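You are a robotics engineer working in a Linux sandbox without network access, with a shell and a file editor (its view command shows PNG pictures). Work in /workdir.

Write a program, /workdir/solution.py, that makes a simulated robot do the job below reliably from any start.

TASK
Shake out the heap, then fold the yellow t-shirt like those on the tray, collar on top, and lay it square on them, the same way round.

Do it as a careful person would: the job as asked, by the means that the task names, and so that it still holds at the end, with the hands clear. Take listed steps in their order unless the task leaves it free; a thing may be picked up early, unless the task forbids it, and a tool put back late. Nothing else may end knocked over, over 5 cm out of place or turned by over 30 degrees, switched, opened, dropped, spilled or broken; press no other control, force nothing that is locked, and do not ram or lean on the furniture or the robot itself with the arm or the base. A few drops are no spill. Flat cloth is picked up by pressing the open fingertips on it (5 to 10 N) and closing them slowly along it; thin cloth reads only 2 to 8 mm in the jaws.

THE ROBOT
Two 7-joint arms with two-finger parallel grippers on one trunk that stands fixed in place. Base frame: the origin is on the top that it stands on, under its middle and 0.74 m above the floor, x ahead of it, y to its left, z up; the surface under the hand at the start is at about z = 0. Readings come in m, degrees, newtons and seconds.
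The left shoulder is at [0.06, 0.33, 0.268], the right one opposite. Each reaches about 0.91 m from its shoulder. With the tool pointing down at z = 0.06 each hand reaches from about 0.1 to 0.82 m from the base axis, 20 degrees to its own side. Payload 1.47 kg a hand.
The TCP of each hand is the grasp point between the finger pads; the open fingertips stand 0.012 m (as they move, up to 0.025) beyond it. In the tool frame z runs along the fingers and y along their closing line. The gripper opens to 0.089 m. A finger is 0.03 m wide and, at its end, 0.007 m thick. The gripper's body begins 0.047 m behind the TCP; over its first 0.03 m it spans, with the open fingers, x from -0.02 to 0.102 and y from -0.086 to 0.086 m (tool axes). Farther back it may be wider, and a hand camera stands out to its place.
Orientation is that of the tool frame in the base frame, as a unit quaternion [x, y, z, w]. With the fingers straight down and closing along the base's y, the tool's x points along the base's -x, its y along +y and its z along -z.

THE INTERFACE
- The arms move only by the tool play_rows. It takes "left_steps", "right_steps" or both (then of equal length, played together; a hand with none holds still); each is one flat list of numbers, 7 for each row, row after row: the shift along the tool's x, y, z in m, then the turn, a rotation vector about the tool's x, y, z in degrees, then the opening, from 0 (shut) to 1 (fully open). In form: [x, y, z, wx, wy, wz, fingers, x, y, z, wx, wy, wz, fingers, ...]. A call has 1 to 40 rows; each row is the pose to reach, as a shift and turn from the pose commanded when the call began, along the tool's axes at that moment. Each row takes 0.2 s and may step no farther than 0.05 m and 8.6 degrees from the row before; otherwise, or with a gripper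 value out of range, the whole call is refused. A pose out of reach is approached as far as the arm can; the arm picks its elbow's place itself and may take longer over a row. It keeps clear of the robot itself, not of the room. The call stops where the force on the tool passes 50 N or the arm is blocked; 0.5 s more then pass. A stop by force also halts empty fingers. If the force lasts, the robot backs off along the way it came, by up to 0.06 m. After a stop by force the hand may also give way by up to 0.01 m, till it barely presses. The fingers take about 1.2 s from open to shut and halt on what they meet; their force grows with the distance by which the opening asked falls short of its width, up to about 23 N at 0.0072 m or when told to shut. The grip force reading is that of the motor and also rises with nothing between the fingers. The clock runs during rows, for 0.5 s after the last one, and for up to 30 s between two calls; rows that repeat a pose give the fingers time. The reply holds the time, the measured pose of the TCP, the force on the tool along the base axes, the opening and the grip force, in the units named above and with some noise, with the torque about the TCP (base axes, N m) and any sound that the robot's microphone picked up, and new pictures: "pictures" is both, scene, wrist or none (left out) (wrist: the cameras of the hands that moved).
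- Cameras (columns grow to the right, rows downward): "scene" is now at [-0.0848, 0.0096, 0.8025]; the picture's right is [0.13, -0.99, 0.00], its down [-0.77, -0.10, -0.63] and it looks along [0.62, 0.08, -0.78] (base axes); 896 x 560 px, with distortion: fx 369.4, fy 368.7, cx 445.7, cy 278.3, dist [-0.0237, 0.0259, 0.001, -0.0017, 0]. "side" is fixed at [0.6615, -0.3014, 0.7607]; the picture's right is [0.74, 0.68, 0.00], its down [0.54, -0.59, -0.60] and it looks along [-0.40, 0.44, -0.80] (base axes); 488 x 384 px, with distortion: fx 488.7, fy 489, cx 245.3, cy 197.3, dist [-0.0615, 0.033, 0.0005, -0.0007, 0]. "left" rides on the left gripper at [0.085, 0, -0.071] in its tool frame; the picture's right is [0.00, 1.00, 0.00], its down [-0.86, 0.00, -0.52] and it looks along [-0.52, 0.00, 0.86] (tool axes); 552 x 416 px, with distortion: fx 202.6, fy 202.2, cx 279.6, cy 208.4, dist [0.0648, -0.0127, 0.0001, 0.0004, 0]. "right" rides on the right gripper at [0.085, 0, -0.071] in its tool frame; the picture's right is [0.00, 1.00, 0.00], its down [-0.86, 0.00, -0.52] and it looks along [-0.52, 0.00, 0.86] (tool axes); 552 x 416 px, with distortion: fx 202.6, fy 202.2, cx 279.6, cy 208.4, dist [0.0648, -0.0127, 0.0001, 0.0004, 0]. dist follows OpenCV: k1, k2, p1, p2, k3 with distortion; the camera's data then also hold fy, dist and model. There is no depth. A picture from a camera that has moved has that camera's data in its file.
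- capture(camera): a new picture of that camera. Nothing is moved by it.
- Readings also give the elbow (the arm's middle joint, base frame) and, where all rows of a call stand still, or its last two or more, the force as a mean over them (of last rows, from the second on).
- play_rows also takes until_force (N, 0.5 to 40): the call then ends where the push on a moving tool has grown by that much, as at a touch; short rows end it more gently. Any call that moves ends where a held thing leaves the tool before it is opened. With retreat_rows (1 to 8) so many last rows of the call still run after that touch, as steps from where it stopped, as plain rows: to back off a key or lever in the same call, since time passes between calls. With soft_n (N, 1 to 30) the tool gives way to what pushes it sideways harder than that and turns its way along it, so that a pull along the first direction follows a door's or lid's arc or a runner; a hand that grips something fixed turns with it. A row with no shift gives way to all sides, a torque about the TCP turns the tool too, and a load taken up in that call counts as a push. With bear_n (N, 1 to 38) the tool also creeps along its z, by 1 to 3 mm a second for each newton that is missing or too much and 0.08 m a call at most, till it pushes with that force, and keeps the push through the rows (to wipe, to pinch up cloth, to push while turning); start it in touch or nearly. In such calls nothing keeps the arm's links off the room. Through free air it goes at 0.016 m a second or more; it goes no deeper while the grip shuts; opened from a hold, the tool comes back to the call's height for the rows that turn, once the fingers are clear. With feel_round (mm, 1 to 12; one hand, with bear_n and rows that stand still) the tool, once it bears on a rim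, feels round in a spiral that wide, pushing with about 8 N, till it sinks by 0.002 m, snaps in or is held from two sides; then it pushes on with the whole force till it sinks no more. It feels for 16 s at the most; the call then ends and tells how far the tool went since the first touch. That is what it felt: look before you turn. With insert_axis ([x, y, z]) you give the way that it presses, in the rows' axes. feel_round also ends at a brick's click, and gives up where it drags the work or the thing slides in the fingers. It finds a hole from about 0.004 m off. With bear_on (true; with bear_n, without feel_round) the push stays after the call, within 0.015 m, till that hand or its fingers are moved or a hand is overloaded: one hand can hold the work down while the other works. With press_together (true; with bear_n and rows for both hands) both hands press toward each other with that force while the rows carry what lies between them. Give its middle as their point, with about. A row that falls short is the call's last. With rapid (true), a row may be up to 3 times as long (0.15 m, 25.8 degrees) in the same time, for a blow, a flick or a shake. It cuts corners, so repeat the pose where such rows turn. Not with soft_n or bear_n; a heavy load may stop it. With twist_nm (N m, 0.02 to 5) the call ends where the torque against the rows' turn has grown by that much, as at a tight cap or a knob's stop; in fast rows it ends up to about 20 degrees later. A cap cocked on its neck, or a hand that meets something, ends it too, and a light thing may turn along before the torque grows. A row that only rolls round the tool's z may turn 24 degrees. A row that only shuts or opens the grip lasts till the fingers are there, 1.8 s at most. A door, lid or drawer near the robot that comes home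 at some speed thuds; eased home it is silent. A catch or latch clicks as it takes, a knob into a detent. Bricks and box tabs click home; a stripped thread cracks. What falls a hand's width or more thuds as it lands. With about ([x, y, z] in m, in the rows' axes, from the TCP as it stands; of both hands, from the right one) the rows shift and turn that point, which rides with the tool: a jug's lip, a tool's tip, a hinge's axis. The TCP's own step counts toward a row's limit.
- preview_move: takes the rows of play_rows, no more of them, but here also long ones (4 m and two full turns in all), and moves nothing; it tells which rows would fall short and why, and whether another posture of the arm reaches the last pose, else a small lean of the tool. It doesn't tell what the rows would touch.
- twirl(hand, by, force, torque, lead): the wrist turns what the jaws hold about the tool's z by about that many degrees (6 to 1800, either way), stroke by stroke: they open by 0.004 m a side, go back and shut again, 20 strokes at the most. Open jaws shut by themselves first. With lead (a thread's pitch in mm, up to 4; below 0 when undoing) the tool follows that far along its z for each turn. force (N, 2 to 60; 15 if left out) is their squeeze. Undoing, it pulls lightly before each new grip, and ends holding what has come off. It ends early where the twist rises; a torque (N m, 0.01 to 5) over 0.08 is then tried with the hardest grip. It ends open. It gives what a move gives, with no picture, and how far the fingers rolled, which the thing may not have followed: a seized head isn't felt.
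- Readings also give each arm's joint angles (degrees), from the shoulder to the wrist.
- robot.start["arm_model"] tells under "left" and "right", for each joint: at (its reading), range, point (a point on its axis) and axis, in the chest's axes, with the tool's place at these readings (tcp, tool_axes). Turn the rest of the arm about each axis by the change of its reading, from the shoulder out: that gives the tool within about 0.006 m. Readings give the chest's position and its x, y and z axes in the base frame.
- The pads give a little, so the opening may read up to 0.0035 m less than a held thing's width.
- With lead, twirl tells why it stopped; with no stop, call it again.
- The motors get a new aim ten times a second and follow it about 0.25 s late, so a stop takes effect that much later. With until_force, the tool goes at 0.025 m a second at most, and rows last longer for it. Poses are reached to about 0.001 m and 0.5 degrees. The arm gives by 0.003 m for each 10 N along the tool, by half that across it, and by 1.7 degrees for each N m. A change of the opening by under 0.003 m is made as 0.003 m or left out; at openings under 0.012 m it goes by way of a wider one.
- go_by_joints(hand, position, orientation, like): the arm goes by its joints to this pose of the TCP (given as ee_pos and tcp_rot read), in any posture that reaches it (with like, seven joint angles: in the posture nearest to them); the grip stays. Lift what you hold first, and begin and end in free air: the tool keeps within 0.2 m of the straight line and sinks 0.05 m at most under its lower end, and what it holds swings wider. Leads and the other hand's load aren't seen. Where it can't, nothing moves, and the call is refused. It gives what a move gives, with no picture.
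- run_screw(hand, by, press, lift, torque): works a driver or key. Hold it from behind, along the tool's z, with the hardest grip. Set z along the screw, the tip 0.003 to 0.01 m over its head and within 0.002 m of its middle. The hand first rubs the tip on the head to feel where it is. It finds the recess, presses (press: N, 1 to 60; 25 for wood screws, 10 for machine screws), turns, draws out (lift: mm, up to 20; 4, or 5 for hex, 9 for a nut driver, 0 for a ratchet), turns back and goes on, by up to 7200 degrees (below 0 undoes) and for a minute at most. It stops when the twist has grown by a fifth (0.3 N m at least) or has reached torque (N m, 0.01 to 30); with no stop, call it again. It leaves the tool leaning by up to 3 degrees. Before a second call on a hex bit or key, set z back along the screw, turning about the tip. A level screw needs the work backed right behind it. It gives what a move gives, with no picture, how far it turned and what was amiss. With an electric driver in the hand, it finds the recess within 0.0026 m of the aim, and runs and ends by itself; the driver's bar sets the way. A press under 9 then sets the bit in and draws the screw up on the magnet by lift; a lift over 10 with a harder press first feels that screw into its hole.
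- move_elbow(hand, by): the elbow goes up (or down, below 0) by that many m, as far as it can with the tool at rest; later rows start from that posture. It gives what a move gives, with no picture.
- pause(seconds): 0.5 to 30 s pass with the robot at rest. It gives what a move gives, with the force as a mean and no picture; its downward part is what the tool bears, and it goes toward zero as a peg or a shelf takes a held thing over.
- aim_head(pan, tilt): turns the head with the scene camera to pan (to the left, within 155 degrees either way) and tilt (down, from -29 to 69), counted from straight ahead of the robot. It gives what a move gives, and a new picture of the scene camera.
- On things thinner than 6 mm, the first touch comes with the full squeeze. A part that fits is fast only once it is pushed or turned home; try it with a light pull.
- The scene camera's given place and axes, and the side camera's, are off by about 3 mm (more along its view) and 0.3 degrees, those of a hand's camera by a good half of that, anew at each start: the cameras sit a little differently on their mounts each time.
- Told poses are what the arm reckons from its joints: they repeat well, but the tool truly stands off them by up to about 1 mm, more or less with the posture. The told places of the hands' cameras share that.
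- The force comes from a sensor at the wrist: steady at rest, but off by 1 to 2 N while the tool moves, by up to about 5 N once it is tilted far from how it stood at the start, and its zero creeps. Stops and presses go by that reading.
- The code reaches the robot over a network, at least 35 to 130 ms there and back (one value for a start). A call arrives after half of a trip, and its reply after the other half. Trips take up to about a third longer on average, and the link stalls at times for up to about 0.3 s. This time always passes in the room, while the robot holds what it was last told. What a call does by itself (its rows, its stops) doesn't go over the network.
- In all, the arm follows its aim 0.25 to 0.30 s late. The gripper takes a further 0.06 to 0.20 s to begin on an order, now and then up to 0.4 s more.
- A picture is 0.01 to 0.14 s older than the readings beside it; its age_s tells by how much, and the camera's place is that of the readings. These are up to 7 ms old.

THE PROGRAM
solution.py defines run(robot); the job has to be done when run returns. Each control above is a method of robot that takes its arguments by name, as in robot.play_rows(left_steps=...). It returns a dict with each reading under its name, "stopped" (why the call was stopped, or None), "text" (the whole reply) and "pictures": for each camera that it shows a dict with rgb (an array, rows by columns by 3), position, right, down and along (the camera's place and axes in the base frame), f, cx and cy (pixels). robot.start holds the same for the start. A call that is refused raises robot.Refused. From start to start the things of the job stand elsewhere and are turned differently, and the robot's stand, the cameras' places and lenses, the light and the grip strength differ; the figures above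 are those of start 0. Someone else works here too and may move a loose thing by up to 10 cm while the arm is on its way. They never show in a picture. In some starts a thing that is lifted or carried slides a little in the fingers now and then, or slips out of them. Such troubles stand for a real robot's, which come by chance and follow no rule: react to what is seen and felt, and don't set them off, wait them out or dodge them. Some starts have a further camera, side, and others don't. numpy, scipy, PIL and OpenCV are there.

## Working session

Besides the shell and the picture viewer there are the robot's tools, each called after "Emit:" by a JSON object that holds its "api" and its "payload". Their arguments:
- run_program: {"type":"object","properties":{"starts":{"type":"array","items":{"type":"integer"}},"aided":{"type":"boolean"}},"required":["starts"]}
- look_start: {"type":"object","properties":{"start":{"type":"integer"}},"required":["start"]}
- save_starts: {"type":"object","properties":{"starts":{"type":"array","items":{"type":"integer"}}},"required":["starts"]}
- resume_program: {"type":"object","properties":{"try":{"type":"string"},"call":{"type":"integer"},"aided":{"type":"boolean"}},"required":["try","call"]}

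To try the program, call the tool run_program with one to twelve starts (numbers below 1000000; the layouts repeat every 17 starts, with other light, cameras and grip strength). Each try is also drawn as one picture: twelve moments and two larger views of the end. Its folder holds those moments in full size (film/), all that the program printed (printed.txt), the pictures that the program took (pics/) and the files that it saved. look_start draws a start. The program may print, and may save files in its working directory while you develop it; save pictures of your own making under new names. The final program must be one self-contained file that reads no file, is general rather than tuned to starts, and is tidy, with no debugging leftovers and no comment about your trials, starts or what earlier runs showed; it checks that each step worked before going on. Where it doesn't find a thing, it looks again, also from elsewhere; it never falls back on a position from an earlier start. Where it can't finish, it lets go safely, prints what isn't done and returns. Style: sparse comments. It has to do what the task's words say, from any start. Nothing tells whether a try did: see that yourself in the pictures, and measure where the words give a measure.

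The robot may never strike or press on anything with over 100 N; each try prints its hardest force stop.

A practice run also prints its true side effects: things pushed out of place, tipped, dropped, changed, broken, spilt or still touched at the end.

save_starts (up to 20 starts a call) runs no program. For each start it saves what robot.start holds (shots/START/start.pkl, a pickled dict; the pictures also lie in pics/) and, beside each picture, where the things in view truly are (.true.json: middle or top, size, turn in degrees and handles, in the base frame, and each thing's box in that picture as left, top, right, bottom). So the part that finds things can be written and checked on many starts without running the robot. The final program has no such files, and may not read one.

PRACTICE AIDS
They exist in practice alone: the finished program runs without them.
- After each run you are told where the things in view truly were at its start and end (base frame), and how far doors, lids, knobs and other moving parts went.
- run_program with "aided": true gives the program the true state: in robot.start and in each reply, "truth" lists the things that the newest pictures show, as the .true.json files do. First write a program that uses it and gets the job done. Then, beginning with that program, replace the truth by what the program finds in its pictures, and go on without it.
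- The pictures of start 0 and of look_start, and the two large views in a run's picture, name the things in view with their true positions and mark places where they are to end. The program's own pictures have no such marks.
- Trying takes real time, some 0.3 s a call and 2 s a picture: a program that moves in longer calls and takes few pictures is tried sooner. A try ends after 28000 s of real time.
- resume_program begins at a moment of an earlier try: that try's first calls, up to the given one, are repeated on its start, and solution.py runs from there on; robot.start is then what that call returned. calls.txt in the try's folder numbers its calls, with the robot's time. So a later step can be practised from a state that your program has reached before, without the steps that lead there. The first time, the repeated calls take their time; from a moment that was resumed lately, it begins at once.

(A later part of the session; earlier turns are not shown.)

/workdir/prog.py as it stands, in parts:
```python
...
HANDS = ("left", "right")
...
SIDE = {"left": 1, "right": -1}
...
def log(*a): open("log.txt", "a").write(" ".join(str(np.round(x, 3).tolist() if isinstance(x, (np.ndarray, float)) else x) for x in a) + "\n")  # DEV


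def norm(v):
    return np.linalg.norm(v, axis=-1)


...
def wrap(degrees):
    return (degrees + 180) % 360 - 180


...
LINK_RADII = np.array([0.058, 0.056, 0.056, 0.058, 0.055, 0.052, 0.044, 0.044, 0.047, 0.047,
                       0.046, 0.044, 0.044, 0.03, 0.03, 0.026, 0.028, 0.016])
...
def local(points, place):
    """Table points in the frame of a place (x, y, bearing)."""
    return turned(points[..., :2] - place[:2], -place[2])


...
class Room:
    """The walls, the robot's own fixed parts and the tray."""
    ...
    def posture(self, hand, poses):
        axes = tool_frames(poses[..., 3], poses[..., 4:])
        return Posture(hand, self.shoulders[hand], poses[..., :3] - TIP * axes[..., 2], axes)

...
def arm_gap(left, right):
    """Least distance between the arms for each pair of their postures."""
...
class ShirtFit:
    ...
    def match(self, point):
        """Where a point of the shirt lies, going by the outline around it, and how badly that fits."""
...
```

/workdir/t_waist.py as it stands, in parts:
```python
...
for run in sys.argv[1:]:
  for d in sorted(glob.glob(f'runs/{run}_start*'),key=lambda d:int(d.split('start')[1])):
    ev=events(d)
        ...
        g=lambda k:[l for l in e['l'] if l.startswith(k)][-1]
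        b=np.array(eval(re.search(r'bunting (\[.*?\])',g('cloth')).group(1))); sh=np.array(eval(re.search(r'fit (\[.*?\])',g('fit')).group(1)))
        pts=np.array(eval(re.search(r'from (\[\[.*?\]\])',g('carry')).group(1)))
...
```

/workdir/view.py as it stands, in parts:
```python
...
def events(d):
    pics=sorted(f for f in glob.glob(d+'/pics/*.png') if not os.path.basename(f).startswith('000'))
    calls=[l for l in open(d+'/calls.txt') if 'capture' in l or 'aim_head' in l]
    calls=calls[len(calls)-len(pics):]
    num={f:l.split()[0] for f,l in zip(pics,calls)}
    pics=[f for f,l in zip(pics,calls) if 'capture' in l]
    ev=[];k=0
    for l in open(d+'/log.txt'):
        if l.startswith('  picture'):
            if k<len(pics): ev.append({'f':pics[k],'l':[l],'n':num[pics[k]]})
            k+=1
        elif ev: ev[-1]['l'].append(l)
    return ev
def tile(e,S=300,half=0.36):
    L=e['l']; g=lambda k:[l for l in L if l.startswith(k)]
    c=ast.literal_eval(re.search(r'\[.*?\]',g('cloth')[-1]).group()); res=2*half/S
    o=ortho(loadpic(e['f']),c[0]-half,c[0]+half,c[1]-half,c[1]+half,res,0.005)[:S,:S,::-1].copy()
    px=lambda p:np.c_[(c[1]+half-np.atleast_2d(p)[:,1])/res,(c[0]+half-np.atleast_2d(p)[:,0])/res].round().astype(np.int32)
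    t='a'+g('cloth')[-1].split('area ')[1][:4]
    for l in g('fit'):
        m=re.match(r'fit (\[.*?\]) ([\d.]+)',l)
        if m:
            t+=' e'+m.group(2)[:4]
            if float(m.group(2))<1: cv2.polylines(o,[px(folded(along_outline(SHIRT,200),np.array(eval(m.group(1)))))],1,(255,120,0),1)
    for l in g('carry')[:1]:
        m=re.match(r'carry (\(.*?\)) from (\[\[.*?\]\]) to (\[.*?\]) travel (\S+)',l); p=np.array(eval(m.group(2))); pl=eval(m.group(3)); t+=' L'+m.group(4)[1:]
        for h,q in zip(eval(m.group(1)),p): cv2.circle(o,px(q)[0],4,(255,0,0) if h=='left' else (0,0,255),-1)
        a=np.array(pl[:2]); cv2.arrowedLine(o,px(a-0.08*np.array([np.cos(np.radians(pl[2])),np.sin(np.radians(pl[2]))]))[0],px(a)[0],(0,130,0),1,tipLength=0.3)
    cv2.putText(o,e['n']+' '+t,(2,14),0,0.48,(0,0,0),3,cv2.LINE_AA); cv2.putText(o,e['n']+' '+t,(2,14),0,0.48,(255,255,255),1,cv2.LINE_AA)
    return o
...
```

```bash
cd /workdir && cat > widths.py <<'E'
import sys,re,glob,numpy as np
from prog import *
from view import events
for run in sys.argv[1:]:
 for d in sorted(glob.glob(f'runs/{run}_start*'),key=lambda d:int(d.split('start')[1])):
    L=open(d+'/log.txt').read().split('\n'); kind=None
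    for i,l in enumerate(L):
        if l.startswith('step'): kind=l[5:]
        if l.startswith('  picture'): pic=l
        if l.startswith('cloth'): b=np.array(eval(re.search(r'bunting (\[.*?\])',l).group(1)))
        if l.startswith('oblong'): kind='tuck' if float(l.split('size')[1].split()[1])>0.28 else 'pile'
        if l.startswith('stacked'): kind=None
        if l.startswith('carry') and kind in('tuck','pile'):
            hands=re.findall(r"'(\w)\w+'",l); w={h:[] for h in hands}; pts=np.array(eval(re.search(r'from (\[\[.*?\]\])',l).group(1))); g=local(pts,b)
            y=[t for t in eval(pic.split(' ',4)[4]) if t[0]=='yellow']; hem=''
            if y and kind=='tuck':
                H=local(np.array(y[0][1][:2]),b); H=H[np.argsort(H[:,1])]; hem='hem %.3f'%np.interp(g[0,1],H[:,1],H[:,0])
            for m in L[i+1:i+60]:
                if m.startswith(('carry','cloth')): break
                q=re.match(r'    (\w) \S+ (\[.*?\]) (\[.*?\]).* w (\S+)',m)
                if q and q.group(1) in w and float(q.group(4))<0.02: w[q.group(1)].append((float(q.group(4))*1000,eval(q.group(3)),eval(q.group(2))))
            def f(n,h):
                if not w[h]: return '-'
                a=w[h][0]; return '%.1f>%.1f yaw%4d lean%3d x%.3f'%(a[0],w[h][-1][0],(wrap(a[1][0]-b[2])+90)%180-90,norm(np.array(a[1][1:])),local(np.array(a[2]),b)[0])
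            print(d[5:].replace('start',''),kind,g[:,0].round(3),hem,' | '.join(f(n,h) for n,h in enumerate(hands)))
E
python3 widths.py 025 026
```

```text
025_3 tuck [ 0.058 -0.121] hem 0.039 7.0>7.0 yaw   0 lean 11 x0.056 | 6.0>6.0 yaw   0 lean  0 x-0.118
025_3 pile [ 0.057 -0.119]  7.0>0.0 yaw   0 lean 12 x0.055 | 7.0>7.0 yaw   0 lean  0 x-0.118
025_6 tuck [ 0.053 -0.114] hem 0.087 6.0>6.0 yaw   3 lean  0 x0.050 | 6.0>3.0 yaw   2 lean 12 x-0.113
025_6 pile [ 0.051 -0.119]  7.0>6.0 yaw   4 lean 11 x0.050 | 4.0>5.0 yaw   5 lean 12 x-0.118
025_7 tuck [ 0.057 -0.122] hem 0.066 5.0>4.0 yaw   0 lean 11 x0.056 | 4.0>4.0 yaw   0 lean  0 x-0.119
025_7 pile [ 0.064 -0.122]  6.0>5.0 yaw   0 lean 11 x0.062 | 6.0>5.0 yaw  -1 lean  0 x-0.119
025_9 tuck [ 0.06  -0.108] hem 0.109 6.0>5.0 yaw  -1 lean  1 x0.059 | 5.0>4.0 yaw  -1 lean 12 x-0.108
025_9 pile [ 0.061 -0.112]  6.0>8.0 yaw   0 lean 11 x0.061 | 6.0>4.0 yaw   0 lean  1 x-0.112
025_11 tuck [ 0.054 -0.128] hem 0.035 4.0>4.0 yaw   2 lean 12 x0.053 | 3.0>3.0 yaw   2 lean  0 x-0.126
025_15 tuck [ 0.056 -0.139] hem 0.025 4.0>3.0 yaw   1 lean 11 x0.055 | 6.0>5.0 yaw   0 lean  0 x-0.138
025_18 tuck [ 0.056 -0.118] hem 0.073 6.0>6.0 yaw   1 lean  1 x0.053 | 6.0>5.0 yaw   1 lean 12 x-0.118
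025_18 pile [ 0.056 -0.123]  7.0>5.0 yaw   3 lean 12 x0.054 | 8.0>7.0 yaw   3 lean  0 x-0.123
025_22 tuck [ 0.055 -0.122] hem 0.078 6.0>5.0 yaw   2 lean 12 x0.052 | 2.0>2.0 yaw   2 lean 24 x-0.122
025_25 tuck [ 0.061 -0.115] hem 0.081 7.0>5.0 yaw  -1 lean  0 x0.061 | 2.0>2.0 yaw  -1 lean 11 x-0.115
026_7 tuck [ 0.025 -0.125] hem 0.038 5.2>5.2 yaw  27 lean  0 x0.023 | 4.9>4.9 yaw  -2 lean 12 x-0.118
026_7 tuck [ 0.002 -0.127] hem 0.039 6.1>6.1 yaw  27 lean  0 x-0.001 | 4.3>3.5 yaw  -2 lean 11 x-0.121
026_7 tuck [ 0.037 -0.117] hem 0.092 4.9>4.9 yaw -29 lean  1 x0.033 | 6.4>6.4 yaw   0 lean  0 x-0.117
026_7 tuck [ 0.016 -0.119] hem 0.091 6.1>5.5 yaw -29 lean  0 x0.012 | 5.2>3.5 yaw   0 lean 11 x-0.112
026_7 pile [ 0.007 -0.124]  5.2>5.2 yaw -33 lean 12 x-0.001 | 7.5>7.5 yaw -33 lean 12 x-0.117
026_7 pile [ 0.029 -0.111]  6.4>4.1 yaw -34 lean 11 x0.023 | 6.4>6.1 yaw -34 lean 11 x-0.106
026_11 tuck [ 0.025 -0.124] hem 0.060 5.3>5.3 yaw -30 lean  0 x0.023 | 3.7>3.7 yaw   0 lean  0 x-0.123
026_11 tuck [ 0.005 -0.132] hem 0.055 3.7>3.7 yaw -28 lean  1 x0.002 | 3.7>3.7 yaw  31 lean 11 x-0.125
026_11 tuck [ 0.005 -0.128] hem 0.056 5.5>0.0 yaw -29 lean  1 x0.002 | 3.7>3.2 yaw  30 lean 12 x-0.122
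026_11 tuck [ 0.059 -0.099] hem 0.076 3.9>3.9 yaw  27 lean  0 x0.057 | 5.3>5.3 yaw  -2 lean 12 x-0.093
026_11 tuck [ 0.01  -0.122] hem 0.069 4.4>4.4 yaw  28 lean  0 x0.009 | 5.5>5.5 yaw  -1 lean 12 x-0.116
026_11 tuck [ 0.038 -0.105] hem 0.081 4.8>3.9 yaw  27 lean  0 x0.035 | 4.8>4.8 yaw  -2 lean 11 x-0.098
026_11 pile [ 0.028 -0.113]  6.9>5.3 yaw -24 lean  0 x0.027 | 6.4>4.8 yaw   5 lean 12 x-0.106
026_12 tuck [ 0.042 -0.114] hem 0.093 3.5>3.5 yaw -29 lean  0 x0.039 | 5.1>5.1 yaw   0 lean  0 x-0.114
026_12 tuck [ 0.008 -0.123] hem 0.085 4.1>4.1 yaw -28 lean  0 x0.005 | 4.3>4.3 yaw   0 lean 11 x-0.116
026_12 tuck [ 0.01  -0.122] hem 0.082 4.3>4.1 yaw -28 lean  0 x0.007 | 5.1>4.9 yaw   1 lean 11 x-0.115
026_12 tuck [ 0.039 -0.116] hem 0.088 4.1>4.1 yaw -29 lean  1 x0.036 | 5.1>5.1 yaw   0 lean  0 x-0.115
026_12 tuck [ 0.008 -0.123] hem 0.082 5.1>5.1 yaw -28 lean  1 x0.006 | 4.9>4.9 yaw   1 lean 11 x-0.116
026_12 tuck [ 0.007 -0.124] hem 0.078 5.1>5.1 yaw -28 lean  0 x0.004 | 4.9>4.9 yaw   1 lean 11 x-0.117
026_12 pile [ 0.027 -0.116]  6.5>0.0 yaw -26 lean  0 x0.024 | 8.4>6.7 yaw -26 lean 11 x-0.109
026_13 tuck [ 0.038 -0.117] hem 0.067 4.8>4.8 yaw  30 lean  0 x0.037 | 4.8>4.8 yaw   0 lean 12 x-0.110
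026_13 tuck [ 0.017 -0.119] hem 0.064 4.8>4.8 yaw  30 lean  0 x0.014 | 5.6>5.6 yaw   0 lean 12 x-0.113
026_13 tuck [ 0.014 -0.12 ] hem 0.065 4.8>4.4 yaw  31 lean  0 x0.011 | 7.6>0.0 yaw   1 lean 12 x-0.115
026_13 tuck [ 0.027 -0.121] hem 0.041 3.6>3.6 yaw -30 lean  0 x0.025 | 3.6>3.6 yaw   0 lean 12 x-0.113
026_13 tuck [ 0.007 -0.131] hem 0.026 7.6>7.2 yaw -30 lean  0 x0.005 | 6.4>6.0 yaw   0 lean 11 x-0.124
026_13 tuck [ 0.056 -0.098] hem 0.105 6.0>4.4 yaw   0 lean 12 x0.049 | 4.0>4.0 yaw -30 lean  0 x-0.096
026_13 tuck [ 0.038 -0.117] hem 0.044 4.4>4.4 yaw -28 lean  0 x0.037 | 3.6>3.6 yaw   1 lean 12 x-0.111
026_13 tuck [ 0.006 -0.124] hem 0.053 4.4>4.4 yaw  31 lean  0 x0.003 | 6.4>6.4 yaw   1 lean 11 x-0.119
026_13 tuck [ 0.008 -0.125] hem 0.055 4.4>4.0 yaw  32 lean  0 x0.006 | 4.8>4.4 yaw   2 lean 12 x-0.117
026_14 tuck [ 0.034 -0.119] hem 0.067 5.0>5.0 yaw  -1 lean 12 x0.028 | 3.6>3.6 yaw  28 lean  1 x-0.116
026_14 tuck [ 0.017 -0.117] hem 0.066 6.1>5.0 yaw   0 lean 12 x0.011 | 4.3>4.0 yaw  30 lean  0 x-0.115
026_14 pile [ 0.025 -0.114]  6.5>0.0 yaw   0 lean 12 x0.019 | 5.0>4.7 yaw -28 lean  0 x-0.113
026_15 tuck [ 0.052 -0.1  ] hem 0.101 3.7>3.7 yaw  29 lean  1 x0.050 | 4.4>4.4 yaw   0 lean 12 x-0.093
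026_15 tuck [ 0.034 -0.103] hem 0.098 4.4>4.4 yaw  29 lean  0 x0.031 | 5.9>5.9 yaw   0 lean 12 x-0.096
026_15 tuck [ 0.034 -0.101] hem 0.096 5.9>4.8 yaw  29 lean  0 x0.031 | 5.6>5.6 yaw  -1 lean 11 x-0.095
026_15 pile [ 0.03  -0.104]  5.9>4.4 yaw -34 lean  1 x0.027 | 9.6>9.2 yaw  -3 lean 12 x-0.098
026_22 tuck [ 0.04  -0.116] hem 0.094 3.6>3.6 yaw  31 lean  0 x0.038 | 5.7>5.7 yaw -28 lean 12 x-0.109
026_22 tuck [ 0.019 -0.117] hem 0.089 3.2>3.2 yaw  30 lean  1 x0.015 | 5.3>5.3 yaw   0 lean 12 x-0.111
026_22 tuck [ 0.017 -0.118] hem 0.090 4.8>4.4 yaw  30 lean  0 x0.013 | 7.1>6.3 yaw   0 lean 12 x-0.111
026_22 pile [ 0.028 -0.114]  - | -
026_22 tuck [ 0.047 -0.113] hem 0.085 4.0>4.0 yaw -31 lean  0 x0.044 | 6.3>6.3 yaw  28 lean 12 x-0.107
026_22 tuck [ 0.031 -0.112] hem 0.082 4.0>4.0 yaw -31 lean  0 x0.030 | 3.6>3.6 yaw   0 lean 12 x-0.105
026_22 tuck [ 0.033 -0.11 ] hem 0.084 4.8>4.8 yaw -30 lean  0 x0.032 | 7.1>0.0 yaw  -1 lean 12 x-0.104
026_22 tuck [ 0.045 -0.112] hem 0.087 3.6>3.6 yaw -28 lean  0 x0.042 | 3.6>3.6 yaw -29 lean  0 x-0.113
026_22 tuck [ 0.009 -0.122] hem 0.075 4.4>4.4 yaw  31 lean  0 x0.006 | 7.1>7.1 yaw   1 lean 12 x-0.117
026_22 tuck [ 0.02  -0.117] hem 0.077 6.1>4.8 yaw  30 lean 12 x0.011 | 5.7>5.3 yaw -29 lean  0 x-0.117
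026_22 tuck [ 0.048 -0.109] hem 0.089 4.4>4.4 yaw -32 lean  0 x0.045 | 4.8>4.8 yaw -32 lean  0 x-0.107
026_22 tuck [ 0.012 -0.119] hem 0.078 3.6>3.6 yaw  28 lean 12 x0.004 | 6.1>6.1 yaw -31 lean 12 x-0.123
026_22 tuck [ 0.007 -0.123] hem 0.072 5.7>5.3 yaw  30 lean 12 x-0.001 | 6.1>5.3 yaw -29 lean 12 x-0.127
```

```bash
cd /workdir && grep -n -m1 -B14 "the force on the too.* passed\|force on the tool [^c]" runs/026_start25/log.txt | cut -c1-260; echo; grep -n -m1 -B12 -A3 "force on the tool [^c]" runs/026_start22/log.txt | cut -c1-260; echo;  grep -n -m1 -B8 -A3 "force on the tool [^c]" runs/026_start14/log.txt | cut -c1-260
```

```text
140-    r 251.5 [0.462, -0.25, 0.014] [91, 9, -8] F [-0.6, 1.9, 1.0] w 0.0032 [10, 8, 3, 146, -29, 22, -51] 
141-    l 252.9 [0.456, 0.279, 0.014] [-161, 16, 18] F [-0.1, 0.4, 1.8] w 0.0305 [20, 7, -8, 149, -58, 24, -95] 
142-    r 252.9 [0.463, -0.25, 0.014] [91, 9, -8] F [-0.1, 0.0, 0.4] w 0.0312 [10, 8, 3, 146, -29, 22, -51] 
143-    l 254.7 [0.458, 0.277, 0.084] [-161, 16, 18] F [-0.1, -0.1, -0.1] w 0.0307 [21, -6, -6, 150, -43, 33, -110] 
144-    r 254.7 [0.462, -0.251, 0.084] [90, 21, -12] F [0.1, 0.2, 0.7] w 0.0312 [12, -8, 3, 153, -44, 24, -36] 
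145-  travel 3.5
146-    l 262.9 [0.267, 0.366, 0.28] [10, 0, 0] F [0.0, -0.1, 0.2] w 0.0307 [-14, -55, 3, 146, 2, 89, -2] 
147-    r 262.9 [0.267, -0.366, 0.281] [-10, 0, 0] F [-0.3, -0.1, 0.4] w 0.0312 [-2, -56, -4, 146, -4, 89, 5] 
148-  picture scene [('yellow', [[0.223, -0.039, 0.008], [0.463, -0.228, 0.002], [0.252, -0.015, 0.001], [0.411, 0.291, 0.007]], [0.388, 0.22, 0.001], 0.5, 0.035, [0.399, 0.058, 0.008], None)]
149-cloth [0.398, 0.03] area 0.555 bunting [0.432, 0.206, 184.838] [0.028999999165534973, 0.23000000417232513, 0.6909999847412109, 0.0, 0.17100000381469727]
150-fit [0.588, 0.155, 50.083, 309.541, 0.005] 0.442 length 0.5413236
151-step side
152-carry ('right', 'left') from [[0.488, 0.273], [0.239, -0.022]] to [0.379, 0.133, 30.5] travel -0.31 cost 12.649 38.357
153-  travel 8.8
154:    l 288.1 [0.306, 0.099, 0.172] [-10, 25, 12] F [-0.7, 0.0, 1.0] w 0.0375 [1, -48, 57, 152, 15, 52, 30] stopped in row 39 (right hand): the force on the tool passed its limit at 59 N (the readin

272-    r 391.9 [0.279, 0.135, 0.332] [60, 0, 0] F [0.0, 0.5, -0.3] w 0.0888 [61, 7, 4, 87, 0, 85, 5] 
273-  picture right [('yellow', [[0.132, 0.104, 0.002], [0.186, 0.125, 0.002], [0.308, 0.15, 0.001], [0.241, 0.134, 0.016]], [0.196, 0.214, 0.005], 0.26, 0.056, [0.284, 0.126, 0.014], None)]
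274-cloth [0.277, 0.134] area 0.268 bunting [0.273, 0.161, 145.514] [1.1410000324249268, 1.1449999809265137, 1.1540000438690186, 1.1339999437332153, 1.1460000276565552]
275-oblong [0.277, 0.135, 147.326] size 0.243 0.19 bulge 0.017 off 0.019 skew 3.625
276-  travel 0.1
277-    r 395.9 [0.341, -0.286, 0.331] [-20, 0, 0] F [0.1, 0.6, -0.1] w 0.0888 [32, -39, -15, 128, -10, 90, 40] 
278-    r 397.1 [0.34, -0.286, 0.33] [-20, 0, 0] F [0.0, 0.1, -0.1] w 0.0888 [9, -37, 0, 129, 0, 89, 29] 
279-  picture right [('yellow', [[0.132, 0.104, 0.002], [0.186, 0.125, 0.002], [0.308, 0.15, 0.001], [0.241, 0.134, 0.016]], [0.196, 0.214, 0.005], 0.26, 0.056, [0.284, 0.126, 0.014], None), ('folded', None, None, None, None, [0.36, -0.226, 0.039], 166.0), ('f
280-tray [0.364, -0.23, 254.769] [0.949999988079071, 0.7360000014305115, 0.9789999723434448, 0.34599998593330383] bunting [0.369, -0.229, 257.119] [1.128000020980835, 1.1260000467300415, 1.1549999713897705, 1.0889999866485596, 1.1269999742507935]
281-pile [-0.001, -0.001, 0.192]
282-carry ('right', 'left') from [[0.19, 0.089], [0.313, 0.018]] to [0.453, -0.233, 344.96] travel -0.055 cost 3.334 17.479
283-  travel 4.8
284:    l 405.5 [0.335, 0.092, 0.157] [-158, -9, 6] F [-1.8, 0.8, -2.5] w 0.0372 [46, -8, -6, 132, 0, 66, -117] stopped in row 33 (right hand): the force on the tool passed its limit at 65 N (the readin
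285-    r 405.5 [0.25, 0.033, 0.17] [-12, 23, -8] F [0.4, 0.4, -1.1] w 0.0372 [4, -23, 67, 135, -4, 54, 84] stopped in row 33 (right hand): the force on the tool passed its limit at 65 N (the readin
286-short right [0.061, -0.057, 0.09, -12.123, 11.07, -7.906] t: 405.5
287-left_ee_pos: [0.3386, 0.0892, 0.1809]

467-tray [0.445, -0.412, 34.255] [0.8059999942779541, 0.04500000178813934, 0.0020000000949949026, 0.9570000171661377] bunting [0.439, -0.385, 31.655] [0.9419999718666077, 1.1330000162124634, 1.1519999504089355, 1.024999976158142, 1.100000023841858]
468-pile [-0.003, 0.008, -0.056]
469-haul right -1 [0.445, -0.412, 34.255] [0.436, -0.534, 60.916] 0.029
470-  travel 0.2
471-    r 567.5 [0.324, -0.496, 0.11] [-56, 15, 10] F [0.3, -0.6, -1.1] w 0.0223 [-14, -31, -31, 162, 3, 41, 12] 
472-    r 569.0 [0.323, -0.496, 0.11] [-56, 15, 10] F [0.4, -0.5, -1.2] w 0.0223 [-42, -27, -1, 161, 25, 44, -4] 
473-  picture right [('yellow', [[0.524, -0.362, 0.051], [0.521, -0.4, 0.051], [0.426, -0.386, 0.068], [0.44, -0.403, 0.051]], [0.529, -0.333, 0.055], 0.28, 0.091, [0.427, -0.412, 0.062], None), ('folded', None, None, None, None, [0.436, -0.418, 0.039], -54.0)
474-rim [0.442, -0.415, 34.805] [-0.005, -0.001] [-0.023000000044703484, 0.6620000004768372, -0.05900000035762787, 0.9679999947547913]
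475:    r 571.2 [0.324, -0.498, 0.03] [-55, 16, 10] F [0.3, -1.7, 0.1] w 0.0223 [-34, -10, -6, 163, 40, 27, -20] stopped in row 4 (right hand): the force on the tool passed its limit at 50 N (the reading
476-    r 572.4 [0.322, -0.497, 0.03] [-56, 15, 10] F [0.4, -0.5, -1.4] w 0.0000 [-34, -10, -5, 164, 39, 27, -19] 
477-    r 573.9 [0.322, -0.497, 0.031] [-56, 15, 10] F [0.3, -1.0, -0.9] w 0.0220 [-34, -10, -5, 164, 39, 27, -19] 
478-    r 575.1 [0.322, -0.496, 0.14] [-56, 16, 10] F [0.3, -0.1, -1.4] w 0.0220 [-42, -31, -3, 159, 22, 50, -2] 
```

```bash
cd /workdir && sed -n 154,175p runs/026_start25/log.txt | cut -c1-330; grep -c . runs/026_start25/calls.txt; ls runs/026_start25 runs/026_start25/film; grep -n "28[0-9]\.[0-9] *s\|t=28" runs/026_start25/calls.txt | head -5; sed -n 150,156p runs/026_start25/calls.txt | cut -c1-200; sed -n 284,300p runs/026_start22/log.txt | cut -c1-300
```

```text
    l 288.1 [0.306, 0.099, 0.172] [-10, 25, 12] F [-0.7, 0.0, 1.0] w 0.0375 [1, -48, 57, 152, 15, 52, 30] stopped in row 39 (right hand): the force on the tool passed its limit at 59 N (the readin
    r 288.1 [0.377, 0.041, 0.174] [160, -2, 16] F [-1.6, 0.4, 0.3] w 0.0372 [66, -2, -21, 127, 17, 46, -126] stopped in row 39 (right hand): the force on the tool passed its limit at 59 N (the readin
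short right [-0.005, -0.07, 0.001, -9.387, -4.649, 15.104] t: 288.1
left_ee_pos: [0.296, 0.0937, 0.1933]
left_tcp_rot: [0.967, -0.087, 0.203, -0.125]
left_force: [-0.7, 0.0, 1.0]
left_ft_torque: [-0.03, -0.05, -0.01]
left_gripper_width: 0.0375
left_gripper_force: 0.1
left_joint angles: [0.8, -48.2, 57.1, 152.3, 15.4, 52.1, 30.3]
left_elbow: [-0.1399, 0.2889, 0.485]
right_ee_pos: [0.378, 0.034, 0.1972]
right_tcp_rot: [0.175, 0.975, 0.132, -0.042]
right_force: [-1.6, 0.4, 0.3]
right_ft_torque: [-0.06, -0.18, -0.04]
right_gripper_width: 0.0372
right_gripper_force: 0.0
right_joint angles: [65.9, -1.7, -21.4, 127.2, 16.9, 46.0, -126.2]
right_elbow: [0.094,
setback the right hand did not get where it should
    l 290.1 [0.304, 0.101, 0.172] [-10, 24, 14] F [-0.1, -0.1, 0.0] w 0.0535 [0, -48, 58, 151, 14, 54, 31] 
    r 290.1 [0.38, 0.038, 0.175] [158, -1, 14] F [-0.2, 0.1, 0.6] w 0.0535 [66, -2, -21, 126, 14, 47, -122] 
481
runs/026_start25:
calls.txt
film
film.png
log.txt
pics
printed.txt
solution.py

runs/026_start25/film:
00_0s.png
01_505s.png
02_1004s.png
03_1518s.png
04_1868s.png
05_2133s.png
06_2310s.png
07_2414s.png
08_2487s.png
09_2549s.png
10_2591s.png
11_2636s.png
87:87 288.1 s play_rows
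369:369 2283.7 s play_rows
370:370 2285.1 s play_rows
150 709.1 s go_by_joints
151 709.2 s capture
152 732.7 s play_rows
153 733.9 s play_rows
154 741.1 s play_rows
155 741.1 s capture
156 764.1 s play_rows
    l 405.5 [0.335, 0.092, 0.157] [-158, -9, 6] F [-1.8, 0.8, -2.5] w 0.0372 [46, -8, -6, 132, 0, 66, -117] stopped in row 33 (right hand): the force on the tool passed its limit at 65 N (the readin
    r 405.5 [0.25, 0.033, 0.17] [-12, 23, -8] F [0.4, 0.4, -1.1] w 0.0372 [4, -23, 67, 135, -4, 54, 84] stopped in row 33 (right hand): the force on the tool passed its limit at 65 N (the readin
short right [0.061, -0.057, 0.09, -12.123, 11.07, -7.906] t: 405.5
left_ee_pos: [0.3386, 0.0892, 0.1809]
left_tcp_rot: [-0.19, 0.978, 0.067, -0.063]
left_force: [-1.8, 0.8, -2.5]
left_ft_torque: [-0.08, -0.11, 0.03]
left_gripper_width: 0.0372
left_gripper_force: 0.0
left_joint angles: [46.4, -8.1, -5.9, 132.2, 0.1, 66.3, -117.4]
left_elbow: [0.0709, 0.3261, 0.5651]
right_ee_pos: [0.2409, 0.0361, 0.1921]
right_tcp_rot: [0.972, -0.104, 0.206, 0.047]
right_force: [0.4, 0.4, -1.1]
right_ft_torque: [-0.15, 0.0, -0.04]
right_gripper_width: 0.0372
right_gripper_force: 0.0
```

View /workdir/runs/026_start25/film.png

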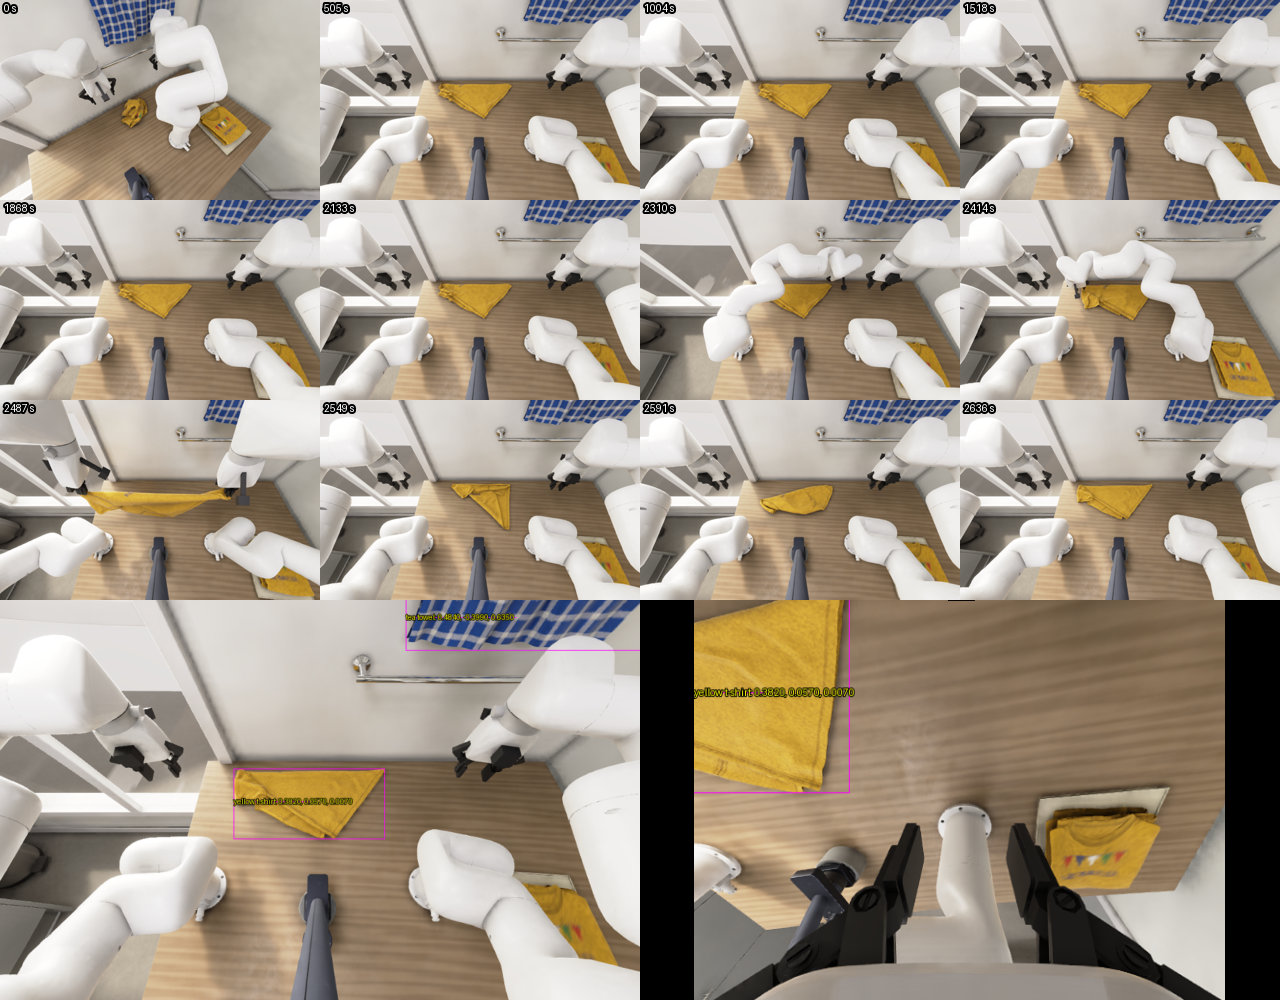

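```bash
cd /workdir && cat > t_col.py <<'E'
from prog import *
sh={h:np.array([0.06,SIDE[h]*0.33,0.268]) for h in HANDS}
for depth,l,r,gl,gr in ((0.525,[0.306,0.099,0.172,-10,25,12],[0.377,0.041,0.174,160,-2,16],None,None),(0.575,[0.335,0.092,0.157,-158,-9,6],[0.25,0.033,0.17,-12,23,-8],None,None)):
    room=Room(sh,0,depth); L,R=room.posture('left',np.array([l])).links,room.posture('right',np.array([r])).links
    d=norm(L[0][:,None]-R[0])-LINK_RADII[:,None]-LINK_RADII
    print(arm_gap(L,R),np.unravel_index(d.argmin(),d.shape),np.sort(d.ravel())[:5].round(3))
E
python3 t_col.py; grep -h "^  travel" runs/026_start*/log.txt | awk '{b=($2<1)?"<1":($2<3)?"<3":($2<6)?"<6":($2<200)?"<200":"inf"; c[b]++} END{for(k in c) print k,c[k]}'; grep -h "^carry" runs/02[56]_start*/log.txt | sed 's/.*travel \(\S*\) cost \(\S*\).*/\1 \2/' | awk '$2>4.5' | sort | uniq -c | sort -k3 -n | awk '{printf "%s:%s ",$2,$3}'; sed -n 476,478p runs/026_start14/log.txt | cut -c1-100; python3 late.py 026 7 12 13 15 22
```

```text
[[-0.00771664]] (np.int64(12), np.int64(15)) [-0.008 -0.005 -0.     0.001  0.003]
[[-0.00958839]] (np.int64(15), np.int64(15)) [-0.01   0.002  0.012  0.014  0.015]
<200 58
<1 444
<3 99
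inf 60
<6 7
-0.35:4.529 -0.39:4.535 -0.39:4.542 -0.3:4.681 -0.35:4.714 -0.3:4.74 -0.24:4.894 -0.36:4.916 -0.08:4.95 -0.35:4.962 -0.35:5.16 -0.39:5.356 -0.35:5.426 -0.3:5.517 -0.3:5.77 -0.35:5.891 -0.35:6.116 -0.24:6.366 -0.23:6.485 -0.3:7.087 -0.23:7.494 -0.23:7.633 -0.31:7.871 -0.31:12.461 -0.31:12.463 -0.31:12.483 -0.31:12.486 -0.31:12.489 -0.31:12.492 -0.31:12.495 -0.31:12.499 -0.31:12.505 -0.31:12.506 -0.31:12.508 -0.31:12.509 -0.31:12.51 -0.31:12.517 -0.31:12.528 -0.31:12.529 -0.31:12.531 -0.31:12.533 -0.31:12.54 -0.31:12.544 -0.31:12.55 -0.31:12.558 -0.31:12.56 -0.31:12.562 -0.31:12.564 -0.31:12.572 -0.31:12.573 -0.31:12.579 -0.31:12.583 -0.31:12.584 -0.31:12.587 -0.31:12.591 -0.31:12.597 -0.31:12.602 -0.31:12.616 -0.31:12.622 -0.31:12.626 -0.31:12.627 -0.31:12.628 -0.31:12.635 -0.31:12.641 -0.31:12.646 -0.31:12.647 -0.31:12.649 -0.31:12.651 -0.31:12.657 -0.31:12.658 -0.31:12.659 -0.31:12.662 -0.31:12.668 -0.31:12.674 -0.31:12.688 -0.31:12.703     r 572.4 [0.322, -0.497, 0.03] [-56, 15, 10] F [0.4, -0.5, -1.4] w 0.0000 [-34, -10, -5, 164, 39,
    r 573.9 [0.322, -0.497, 0.031] [-56, 15, 10] F [0.3, -1.0, -0.9] w 0.0220 [-34, -10, -5, 164, 39
    r 575.1 [0.322, -0.496, 0.14] [-56, 16, 10] F [0.3, -0.1, -1.4] w 0.0220 [-42, -31, -3, 159, 22,
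```

```bash
cd /workdir && ls && wc -l src/* && cat build.py && cat ed.py
```

```text
__pycache__
all.py
big.py
build.py
e1.py
e2.py
ed.py
exp.py
gaps.py
geo.py
kin.py
land.py
last.py
late.py
lib.py
m1.txt
m2.txt
mont.py
pick.py
pics
prog.py
room.py
runs
shots
show.py
solution.py
src
src_021
src_023
src_025
start0
summ.py
t1.py
t2.py
t3.py
t4.py
t5.py
t_arm.py
t_bad.py
t_col.py
t_ctl.py
t_decide.py
t_fit.py
t_ims.py
t_mock.py
t_waist.py
t_wall.py
tail.py
top.py
view.py
widths.py
   73 src/a_base.py
  135 src/b_see.py
   68 src/c_arm.py
  140 src/d_room.py
  162 src/e_plan.py
  200 src/f_arms.py
  197 src/g_carry.py
  208 src/h_shirt.py
  551 src/i_job.py
 1734 total
import glob,sys,re
def build(final=False,tail=None,skip=()):
    s=''.join(open(f).read() for f in sorted(glob.glob('/workdir/src/*.py')) if not any(k in f for k in skip))
    if final:
        s=''.join(l for l in s.splitlines(True) if '# DEV' not in l); s=re.sub(r'\n{4,}','\n\n\n',s)
    if tail: s+='\n\n'+open(tail).read()
    return s
if __name__=='__main__':
    a=sys.argv[1:]
    open('/workdir/prog.py','w').write(build())
    if a: open('/workdir/solution.py','w').write(build(a[0]=='final',a[1] if len(a)>1 else None))
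def sub(f,a,b,cnt=1):
    s=open(f).read(); assert a in s,(f,a); open(f,'w').write(s.replace(a,b,cnt))
def cut(f,a,b,new):
    s=open(f).read(); i=s.index(a); j=s.index(b,i) if b else len(s); open(f,'w').write(s[:i]+new+s[j:])
A,B,C,D,E,F,G,H,J=['src/'+n+'.py' for n in 'a_base b_see c_arm d_room e_plan f_arms g_carry h_shirt i_job'.split()]
```

```bash
cd /workdir && cat src/a_base.py src/b_see.py
```

```text
"""Shake out a t-shirt, fold it like those on the tray and lay it on them."""
import collections
import itertools

import cv2
import numpy as np
from scipy import ndimage, optimize
from scipy.spatial.transform import Rotation

HANDS = ("left", "right")
OTHER = {"left": "right", "right": "left"}
SIDE = {"left": 1, "right": -1}
UP = np.array([0.0, 0.0, 1.0])
INFEASIBLE = 200
TRAVEL_HEIGHT = 0.15


class Setback(Exception):
    """A step did not work out; the shirt has to be looked at anew."""


class Missed(Setback):
    """The shirt was not taken up, so it still has the shape that it had."""


class Hopeless(Exception):
    """The job cannot be finished."""


def log(*a): open("log.txt", "a").write(" ".join(str(np.round(x, 3).tolist() if isinstance(x, (np.ndarray, float)) else x) for x in a) + "\n")  # DEV


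def norm(v):
    return np.linalg.norm(v, axis=-1)


def dot(a, b):
    return (a * b).sum(-1)


def unit(v):
    return v / np.maximum(norm(v), 1e-9)[..., None]


def heading(degrees):
    return np.stack([np.cos(np.radians(degrees)), np.sin(np.radians(degrees))], -1)


def bearing(v):
    return np.degrees(np.arctan2(v[..., 1], v[..., 0]))


def wrap(degrees):
    return (degrees + 180) % 360 - 180


def at(xy, z):
    xy = np.asarray(xy, float)[..., :2]
    return np.concatenate([xy, np.broadcast_to(z, xy.shape[:-1])[..., None]], -1)


def turned(points, degrees):
    c, s = heading(degrees)
    return np.asarray(points) @ np.array([[c, s], [-s, c]])


def short_of(value, limit):
    return np.maximum(limit - value, 0)


def segment_distance(points, a, b):
    t = np.clip(dot(points - a, b - a) / dot(b - a, b - a), 0, 1)
    return norm(points - a - t[..., None] * (b - a))


# ---------------------------------------------------------------- pictures

def project(picture, points):
    """Pixel columns and rows of base-frame points; far outside for those not in view."""
    rays = points - picture["position"]
    depth = rays @ picture["along"]
    x, y = (rays @ picture[axis] / np.maximum(depth, 1e-3) for axis in ("right", "down"))
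    k1, k2, p1, p2, k3 = picture.get("dist", [0] * 5)
    r2 = x * x + y * y
    radial = np.polyval([k3, k2, k1, 1], np.minimum(r2, 3.5))
    pixels = np.stack([(x * radial + 2 * p1 * x * y + p2 * (r2 + 2 * x * x)) * picture["f"] + picture["cx"],
                       (y * radial + p1 * (r2 + 2 * y * y) + 2 * p2 * x * y) * picture.get("fy", picture["f"])
                       + picture["cy"]], -1)
    return np.where(((depth > 0.01) & (r2 < 3.5))[..., None], pixels, -1e4).astype(np.float32)


def sample(image, pixels):
    """Values of an image at an array of pixels, not a number outside it."""
    return cv2.remap(image, pixels.astype(np.float32), None, cv2.INTER_LINEAR, borderValue=[np.nan] * 3)


def colours(picture):
    """Logarithms of red over green, of blue over green, and of the brightness."""
    red, green, blue = cv2.split(np.log(cv2.GaussianBlur(picture["rgb"].astype(np.float32), (0, 0), 0.7) + 4))
    return cv2.merge([red - green, blue - green, green])


def find_table_edge(picture, facings, depths):
    """How clear the straight edge is at which the wood ends, its bearing and its distance."""
    tints = colours(picture)
    warmth = cv2.GaussianBlur(tints[..., 0] - tints[..., 1], (0, 0), 1.0)
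    depths, sideways = np.arange(*depths, 0.004), np.arange(-1.1, 1.1, 0.01)

    def edge(facing):
        points = depths[:, None, None] * heading(facing) + sideways[:, None] * heading(facing - 90)
        s = sample(warmth, project(picture, at(points, 0)))
        step = np.minimum(s[:-6] - s[6:], 2 * np.minimum(s[2:-4] - s[4:-2], 0.15))
        clarity = np.nan_to_num(np.clip(step, -0.1, 0.3)).sum(1) * 0.01
        return clarity.max(), facing, depths[3 + clarity.argmax()]

    rough = max(map(edge, facings))[1]
    return max(map(edge, rough + np.arange(-1.5, 1.6, 0.25)))


class View:
    """A picture redrawn as if seen from straight above, for things at a given height."""

    def __init__(self, picture, centre, half, height, cell=0.002):
        self.picture, self.height, self.cell = picture, height, cell
        self.origin = np.asarray(centre[:2], float) - half
        count = int(2 * half / cell)
        self.points = self.origin + cell * np.stack(np.meshgrid(np.arange(count), np.arange(count)), -1)
        tints = colours(picture)
        redness, blueness = tints[..., 0], tints[..., 1]
        wood = blueness[(redness > 0.14) & (blueness > -0.6) & (blueness < -0.1)]
        limit = (np.median(wood) if wood.size > 500 else -0.29) - 0.33
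        self.tints = sample(tints, project(picture, at(self.points, height)))
        redness, blueness, brightness = cv2.split(self.tints)
        self.yellow = (blueness < limit) & (redness > -0.05) & (redness < 0.85) & (brightness > 3)
        self.wood = (np.abs(blueness - limit - 0.33) < 0.15) & (redness > 0.12)

    def pixels(self, points):
        return (points - self.origin) / self.cell

    def values(self, image, points):
        return sample(image.astype(np.float32), self.pixels(points).reshape(-1, points.shape[-2], 2)).reshape(
            points.shape[:-1] + image.shape[2:])

    def covered(self, corners):
        """What a convex body with these corners hides."""
        eye = np.asarray(self.picture["position"])
        shadow = eye + (corners - eye) * (eye[2] - self.height) / (eye[2] - corners[:, 2:])
        mask = np.zeros(self.yellow.shape, np.uint8)
        return cv2.fillConvexPoly(mask, cv2.convexHull(self.pixels(shadow[:, :2]).round().astype(np.int32)), 1) > 0

    def blobs(self, ignore=False, least=0.004):
        """Masks of the yellow things, largest first."""
        mask = ndimage.binary_opening(self.yellow & ~np.asarray(ignore), np.ones((3, 3)))
        labels, count = ndimage.label(ndimage.binary_fill_holes(ndimage.binary_closing(mask, iterations=2)))
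        areas = np.bincount(labels.ravel(), minlength=count + 1)[1:] * self.cell ** 2
        return [labels == k + 1 for k in np.argsort(-areas) if areas[k] > least]


FLAGS = np.array([[0.002, 0.056], [-0.001, 0.028], [-0.003, 0], [-0.001, -0.028], [0.002, -0.056]])
FLAG_TINTS = np.array([[0.6, 0.6, -0.6], [-0.3, 1.0, -0.6], [-0.22, 0.95, 0.2], [-0.45, 0.45, -0.25], [0.6, 0.6, -0.6]])


def find_bunting(view, mask):
    """The place of the print's row of flags, pointing to the collar, and how well each flag is seen."""
    tints = np.nan_to_num(view.tints - np.nanmedian(view.tints[mask], axis=0))
    tints[..., 2] -= cv2.medianBlur(np.clip(tints[..., 2] * 60 + 128, 0, 255).astype(np.uint8), 21) / 60 - 128 / 60
    inside = ndimage.binary_erosion(mask, iterations=2)
    likeness = []
    for tint in FLAG_TINTS:
        amount = tints @ tint / (tint @ tint)
        stray = norm(tints - amount[..., None] * tint) / norm(tint)
        likeness.append(cv2.GaussianBlur((np.clip(amount - 1.5 * stray, 0, 0.6) * inside).astype(np.float32), (0, 0), 1.5))

    def score(places):
        flags = placed(FLAGS, places)
        return np.hstack([np.sqrt(np.nan_to_num(view.values(image, flags[:, k:k + 1])) / 0.45)
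                          for k, image in enumerate(likeness)])

    seeds = [(view.points[point], k) for k, image in enumerate(likeness[:4]) for point in strongest(image)]
    places = np.array([np.r_[point - turned(FLAGS[k], angle), angle] for point, k in seeds for angle in range(0, 360, 5)])
    best = places[score(places).mean(1).argmax()]
    places = best + np.array(list(itertools.product(*[np.linspace(-0.005, 0.005, 11)] * 2, range(-5, 6))))
    scores = score(places).mean(1)
    best = places[scores > scores.max() - 0.01].mean(0)
    return best, score(best[None])[0]


def strongest(image, count=3):
    peaks = np.argwhere(image == ndimage.maximum_filter(image, 7))
    return [tuple(peak) for peak in peaks[np.argsort(-image[tuple(peaks.T)])[:count]]]


def find_tray(picture, guess, reach=0.03):
    """The place of the tray's rim near a guess, and how clearly it stands out from the wood."""
    view = View(picture, guess, 0.25, 0.011, 0.001)
    paleness = cv2.GaussianBlur(np.clip(view.tints[..., 2], 3.3, None) - 2 * view.tints[..., 0], (0, 0), 0.8)
    paleness[view.yellow] = np.nan
    run, ones = np.linspace(-0.92, 0.92, 24), np.ones(24)
    edges = np.array([np.c_[ones, run], np.c_[-ones, run], np.c_[run, ones], np.c_[run, -ones]]).reshape(-1, 2)
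    inner, outer = (edges * (TRAY_HALF + margin) for margin in (-0.0025, 0.0025))
    best = np.asarray(guess, float)
    for shift, turn in ((reach, 260 * reach), (0.004, 1.5)):
        places = best + np.array(list(itertools.product(*[np.linspace(-shift, shift, 17)] * 2, np.linspace(-turn, turn, 13))))
        steps = view.values(paleness, placed(inner, places)) - view.values(paleness, placed(outer, places))
        scores = np.nan_to_num(np.tanh(steps / 0.45)).reshape(len(places), 4, -1).mean(-1)
        k = (scores.sum(1) - 4 * norm(places[:, :2] - best[:2])).argmax()
        best, sides = places[k], scores[k]
    return best, sides
```

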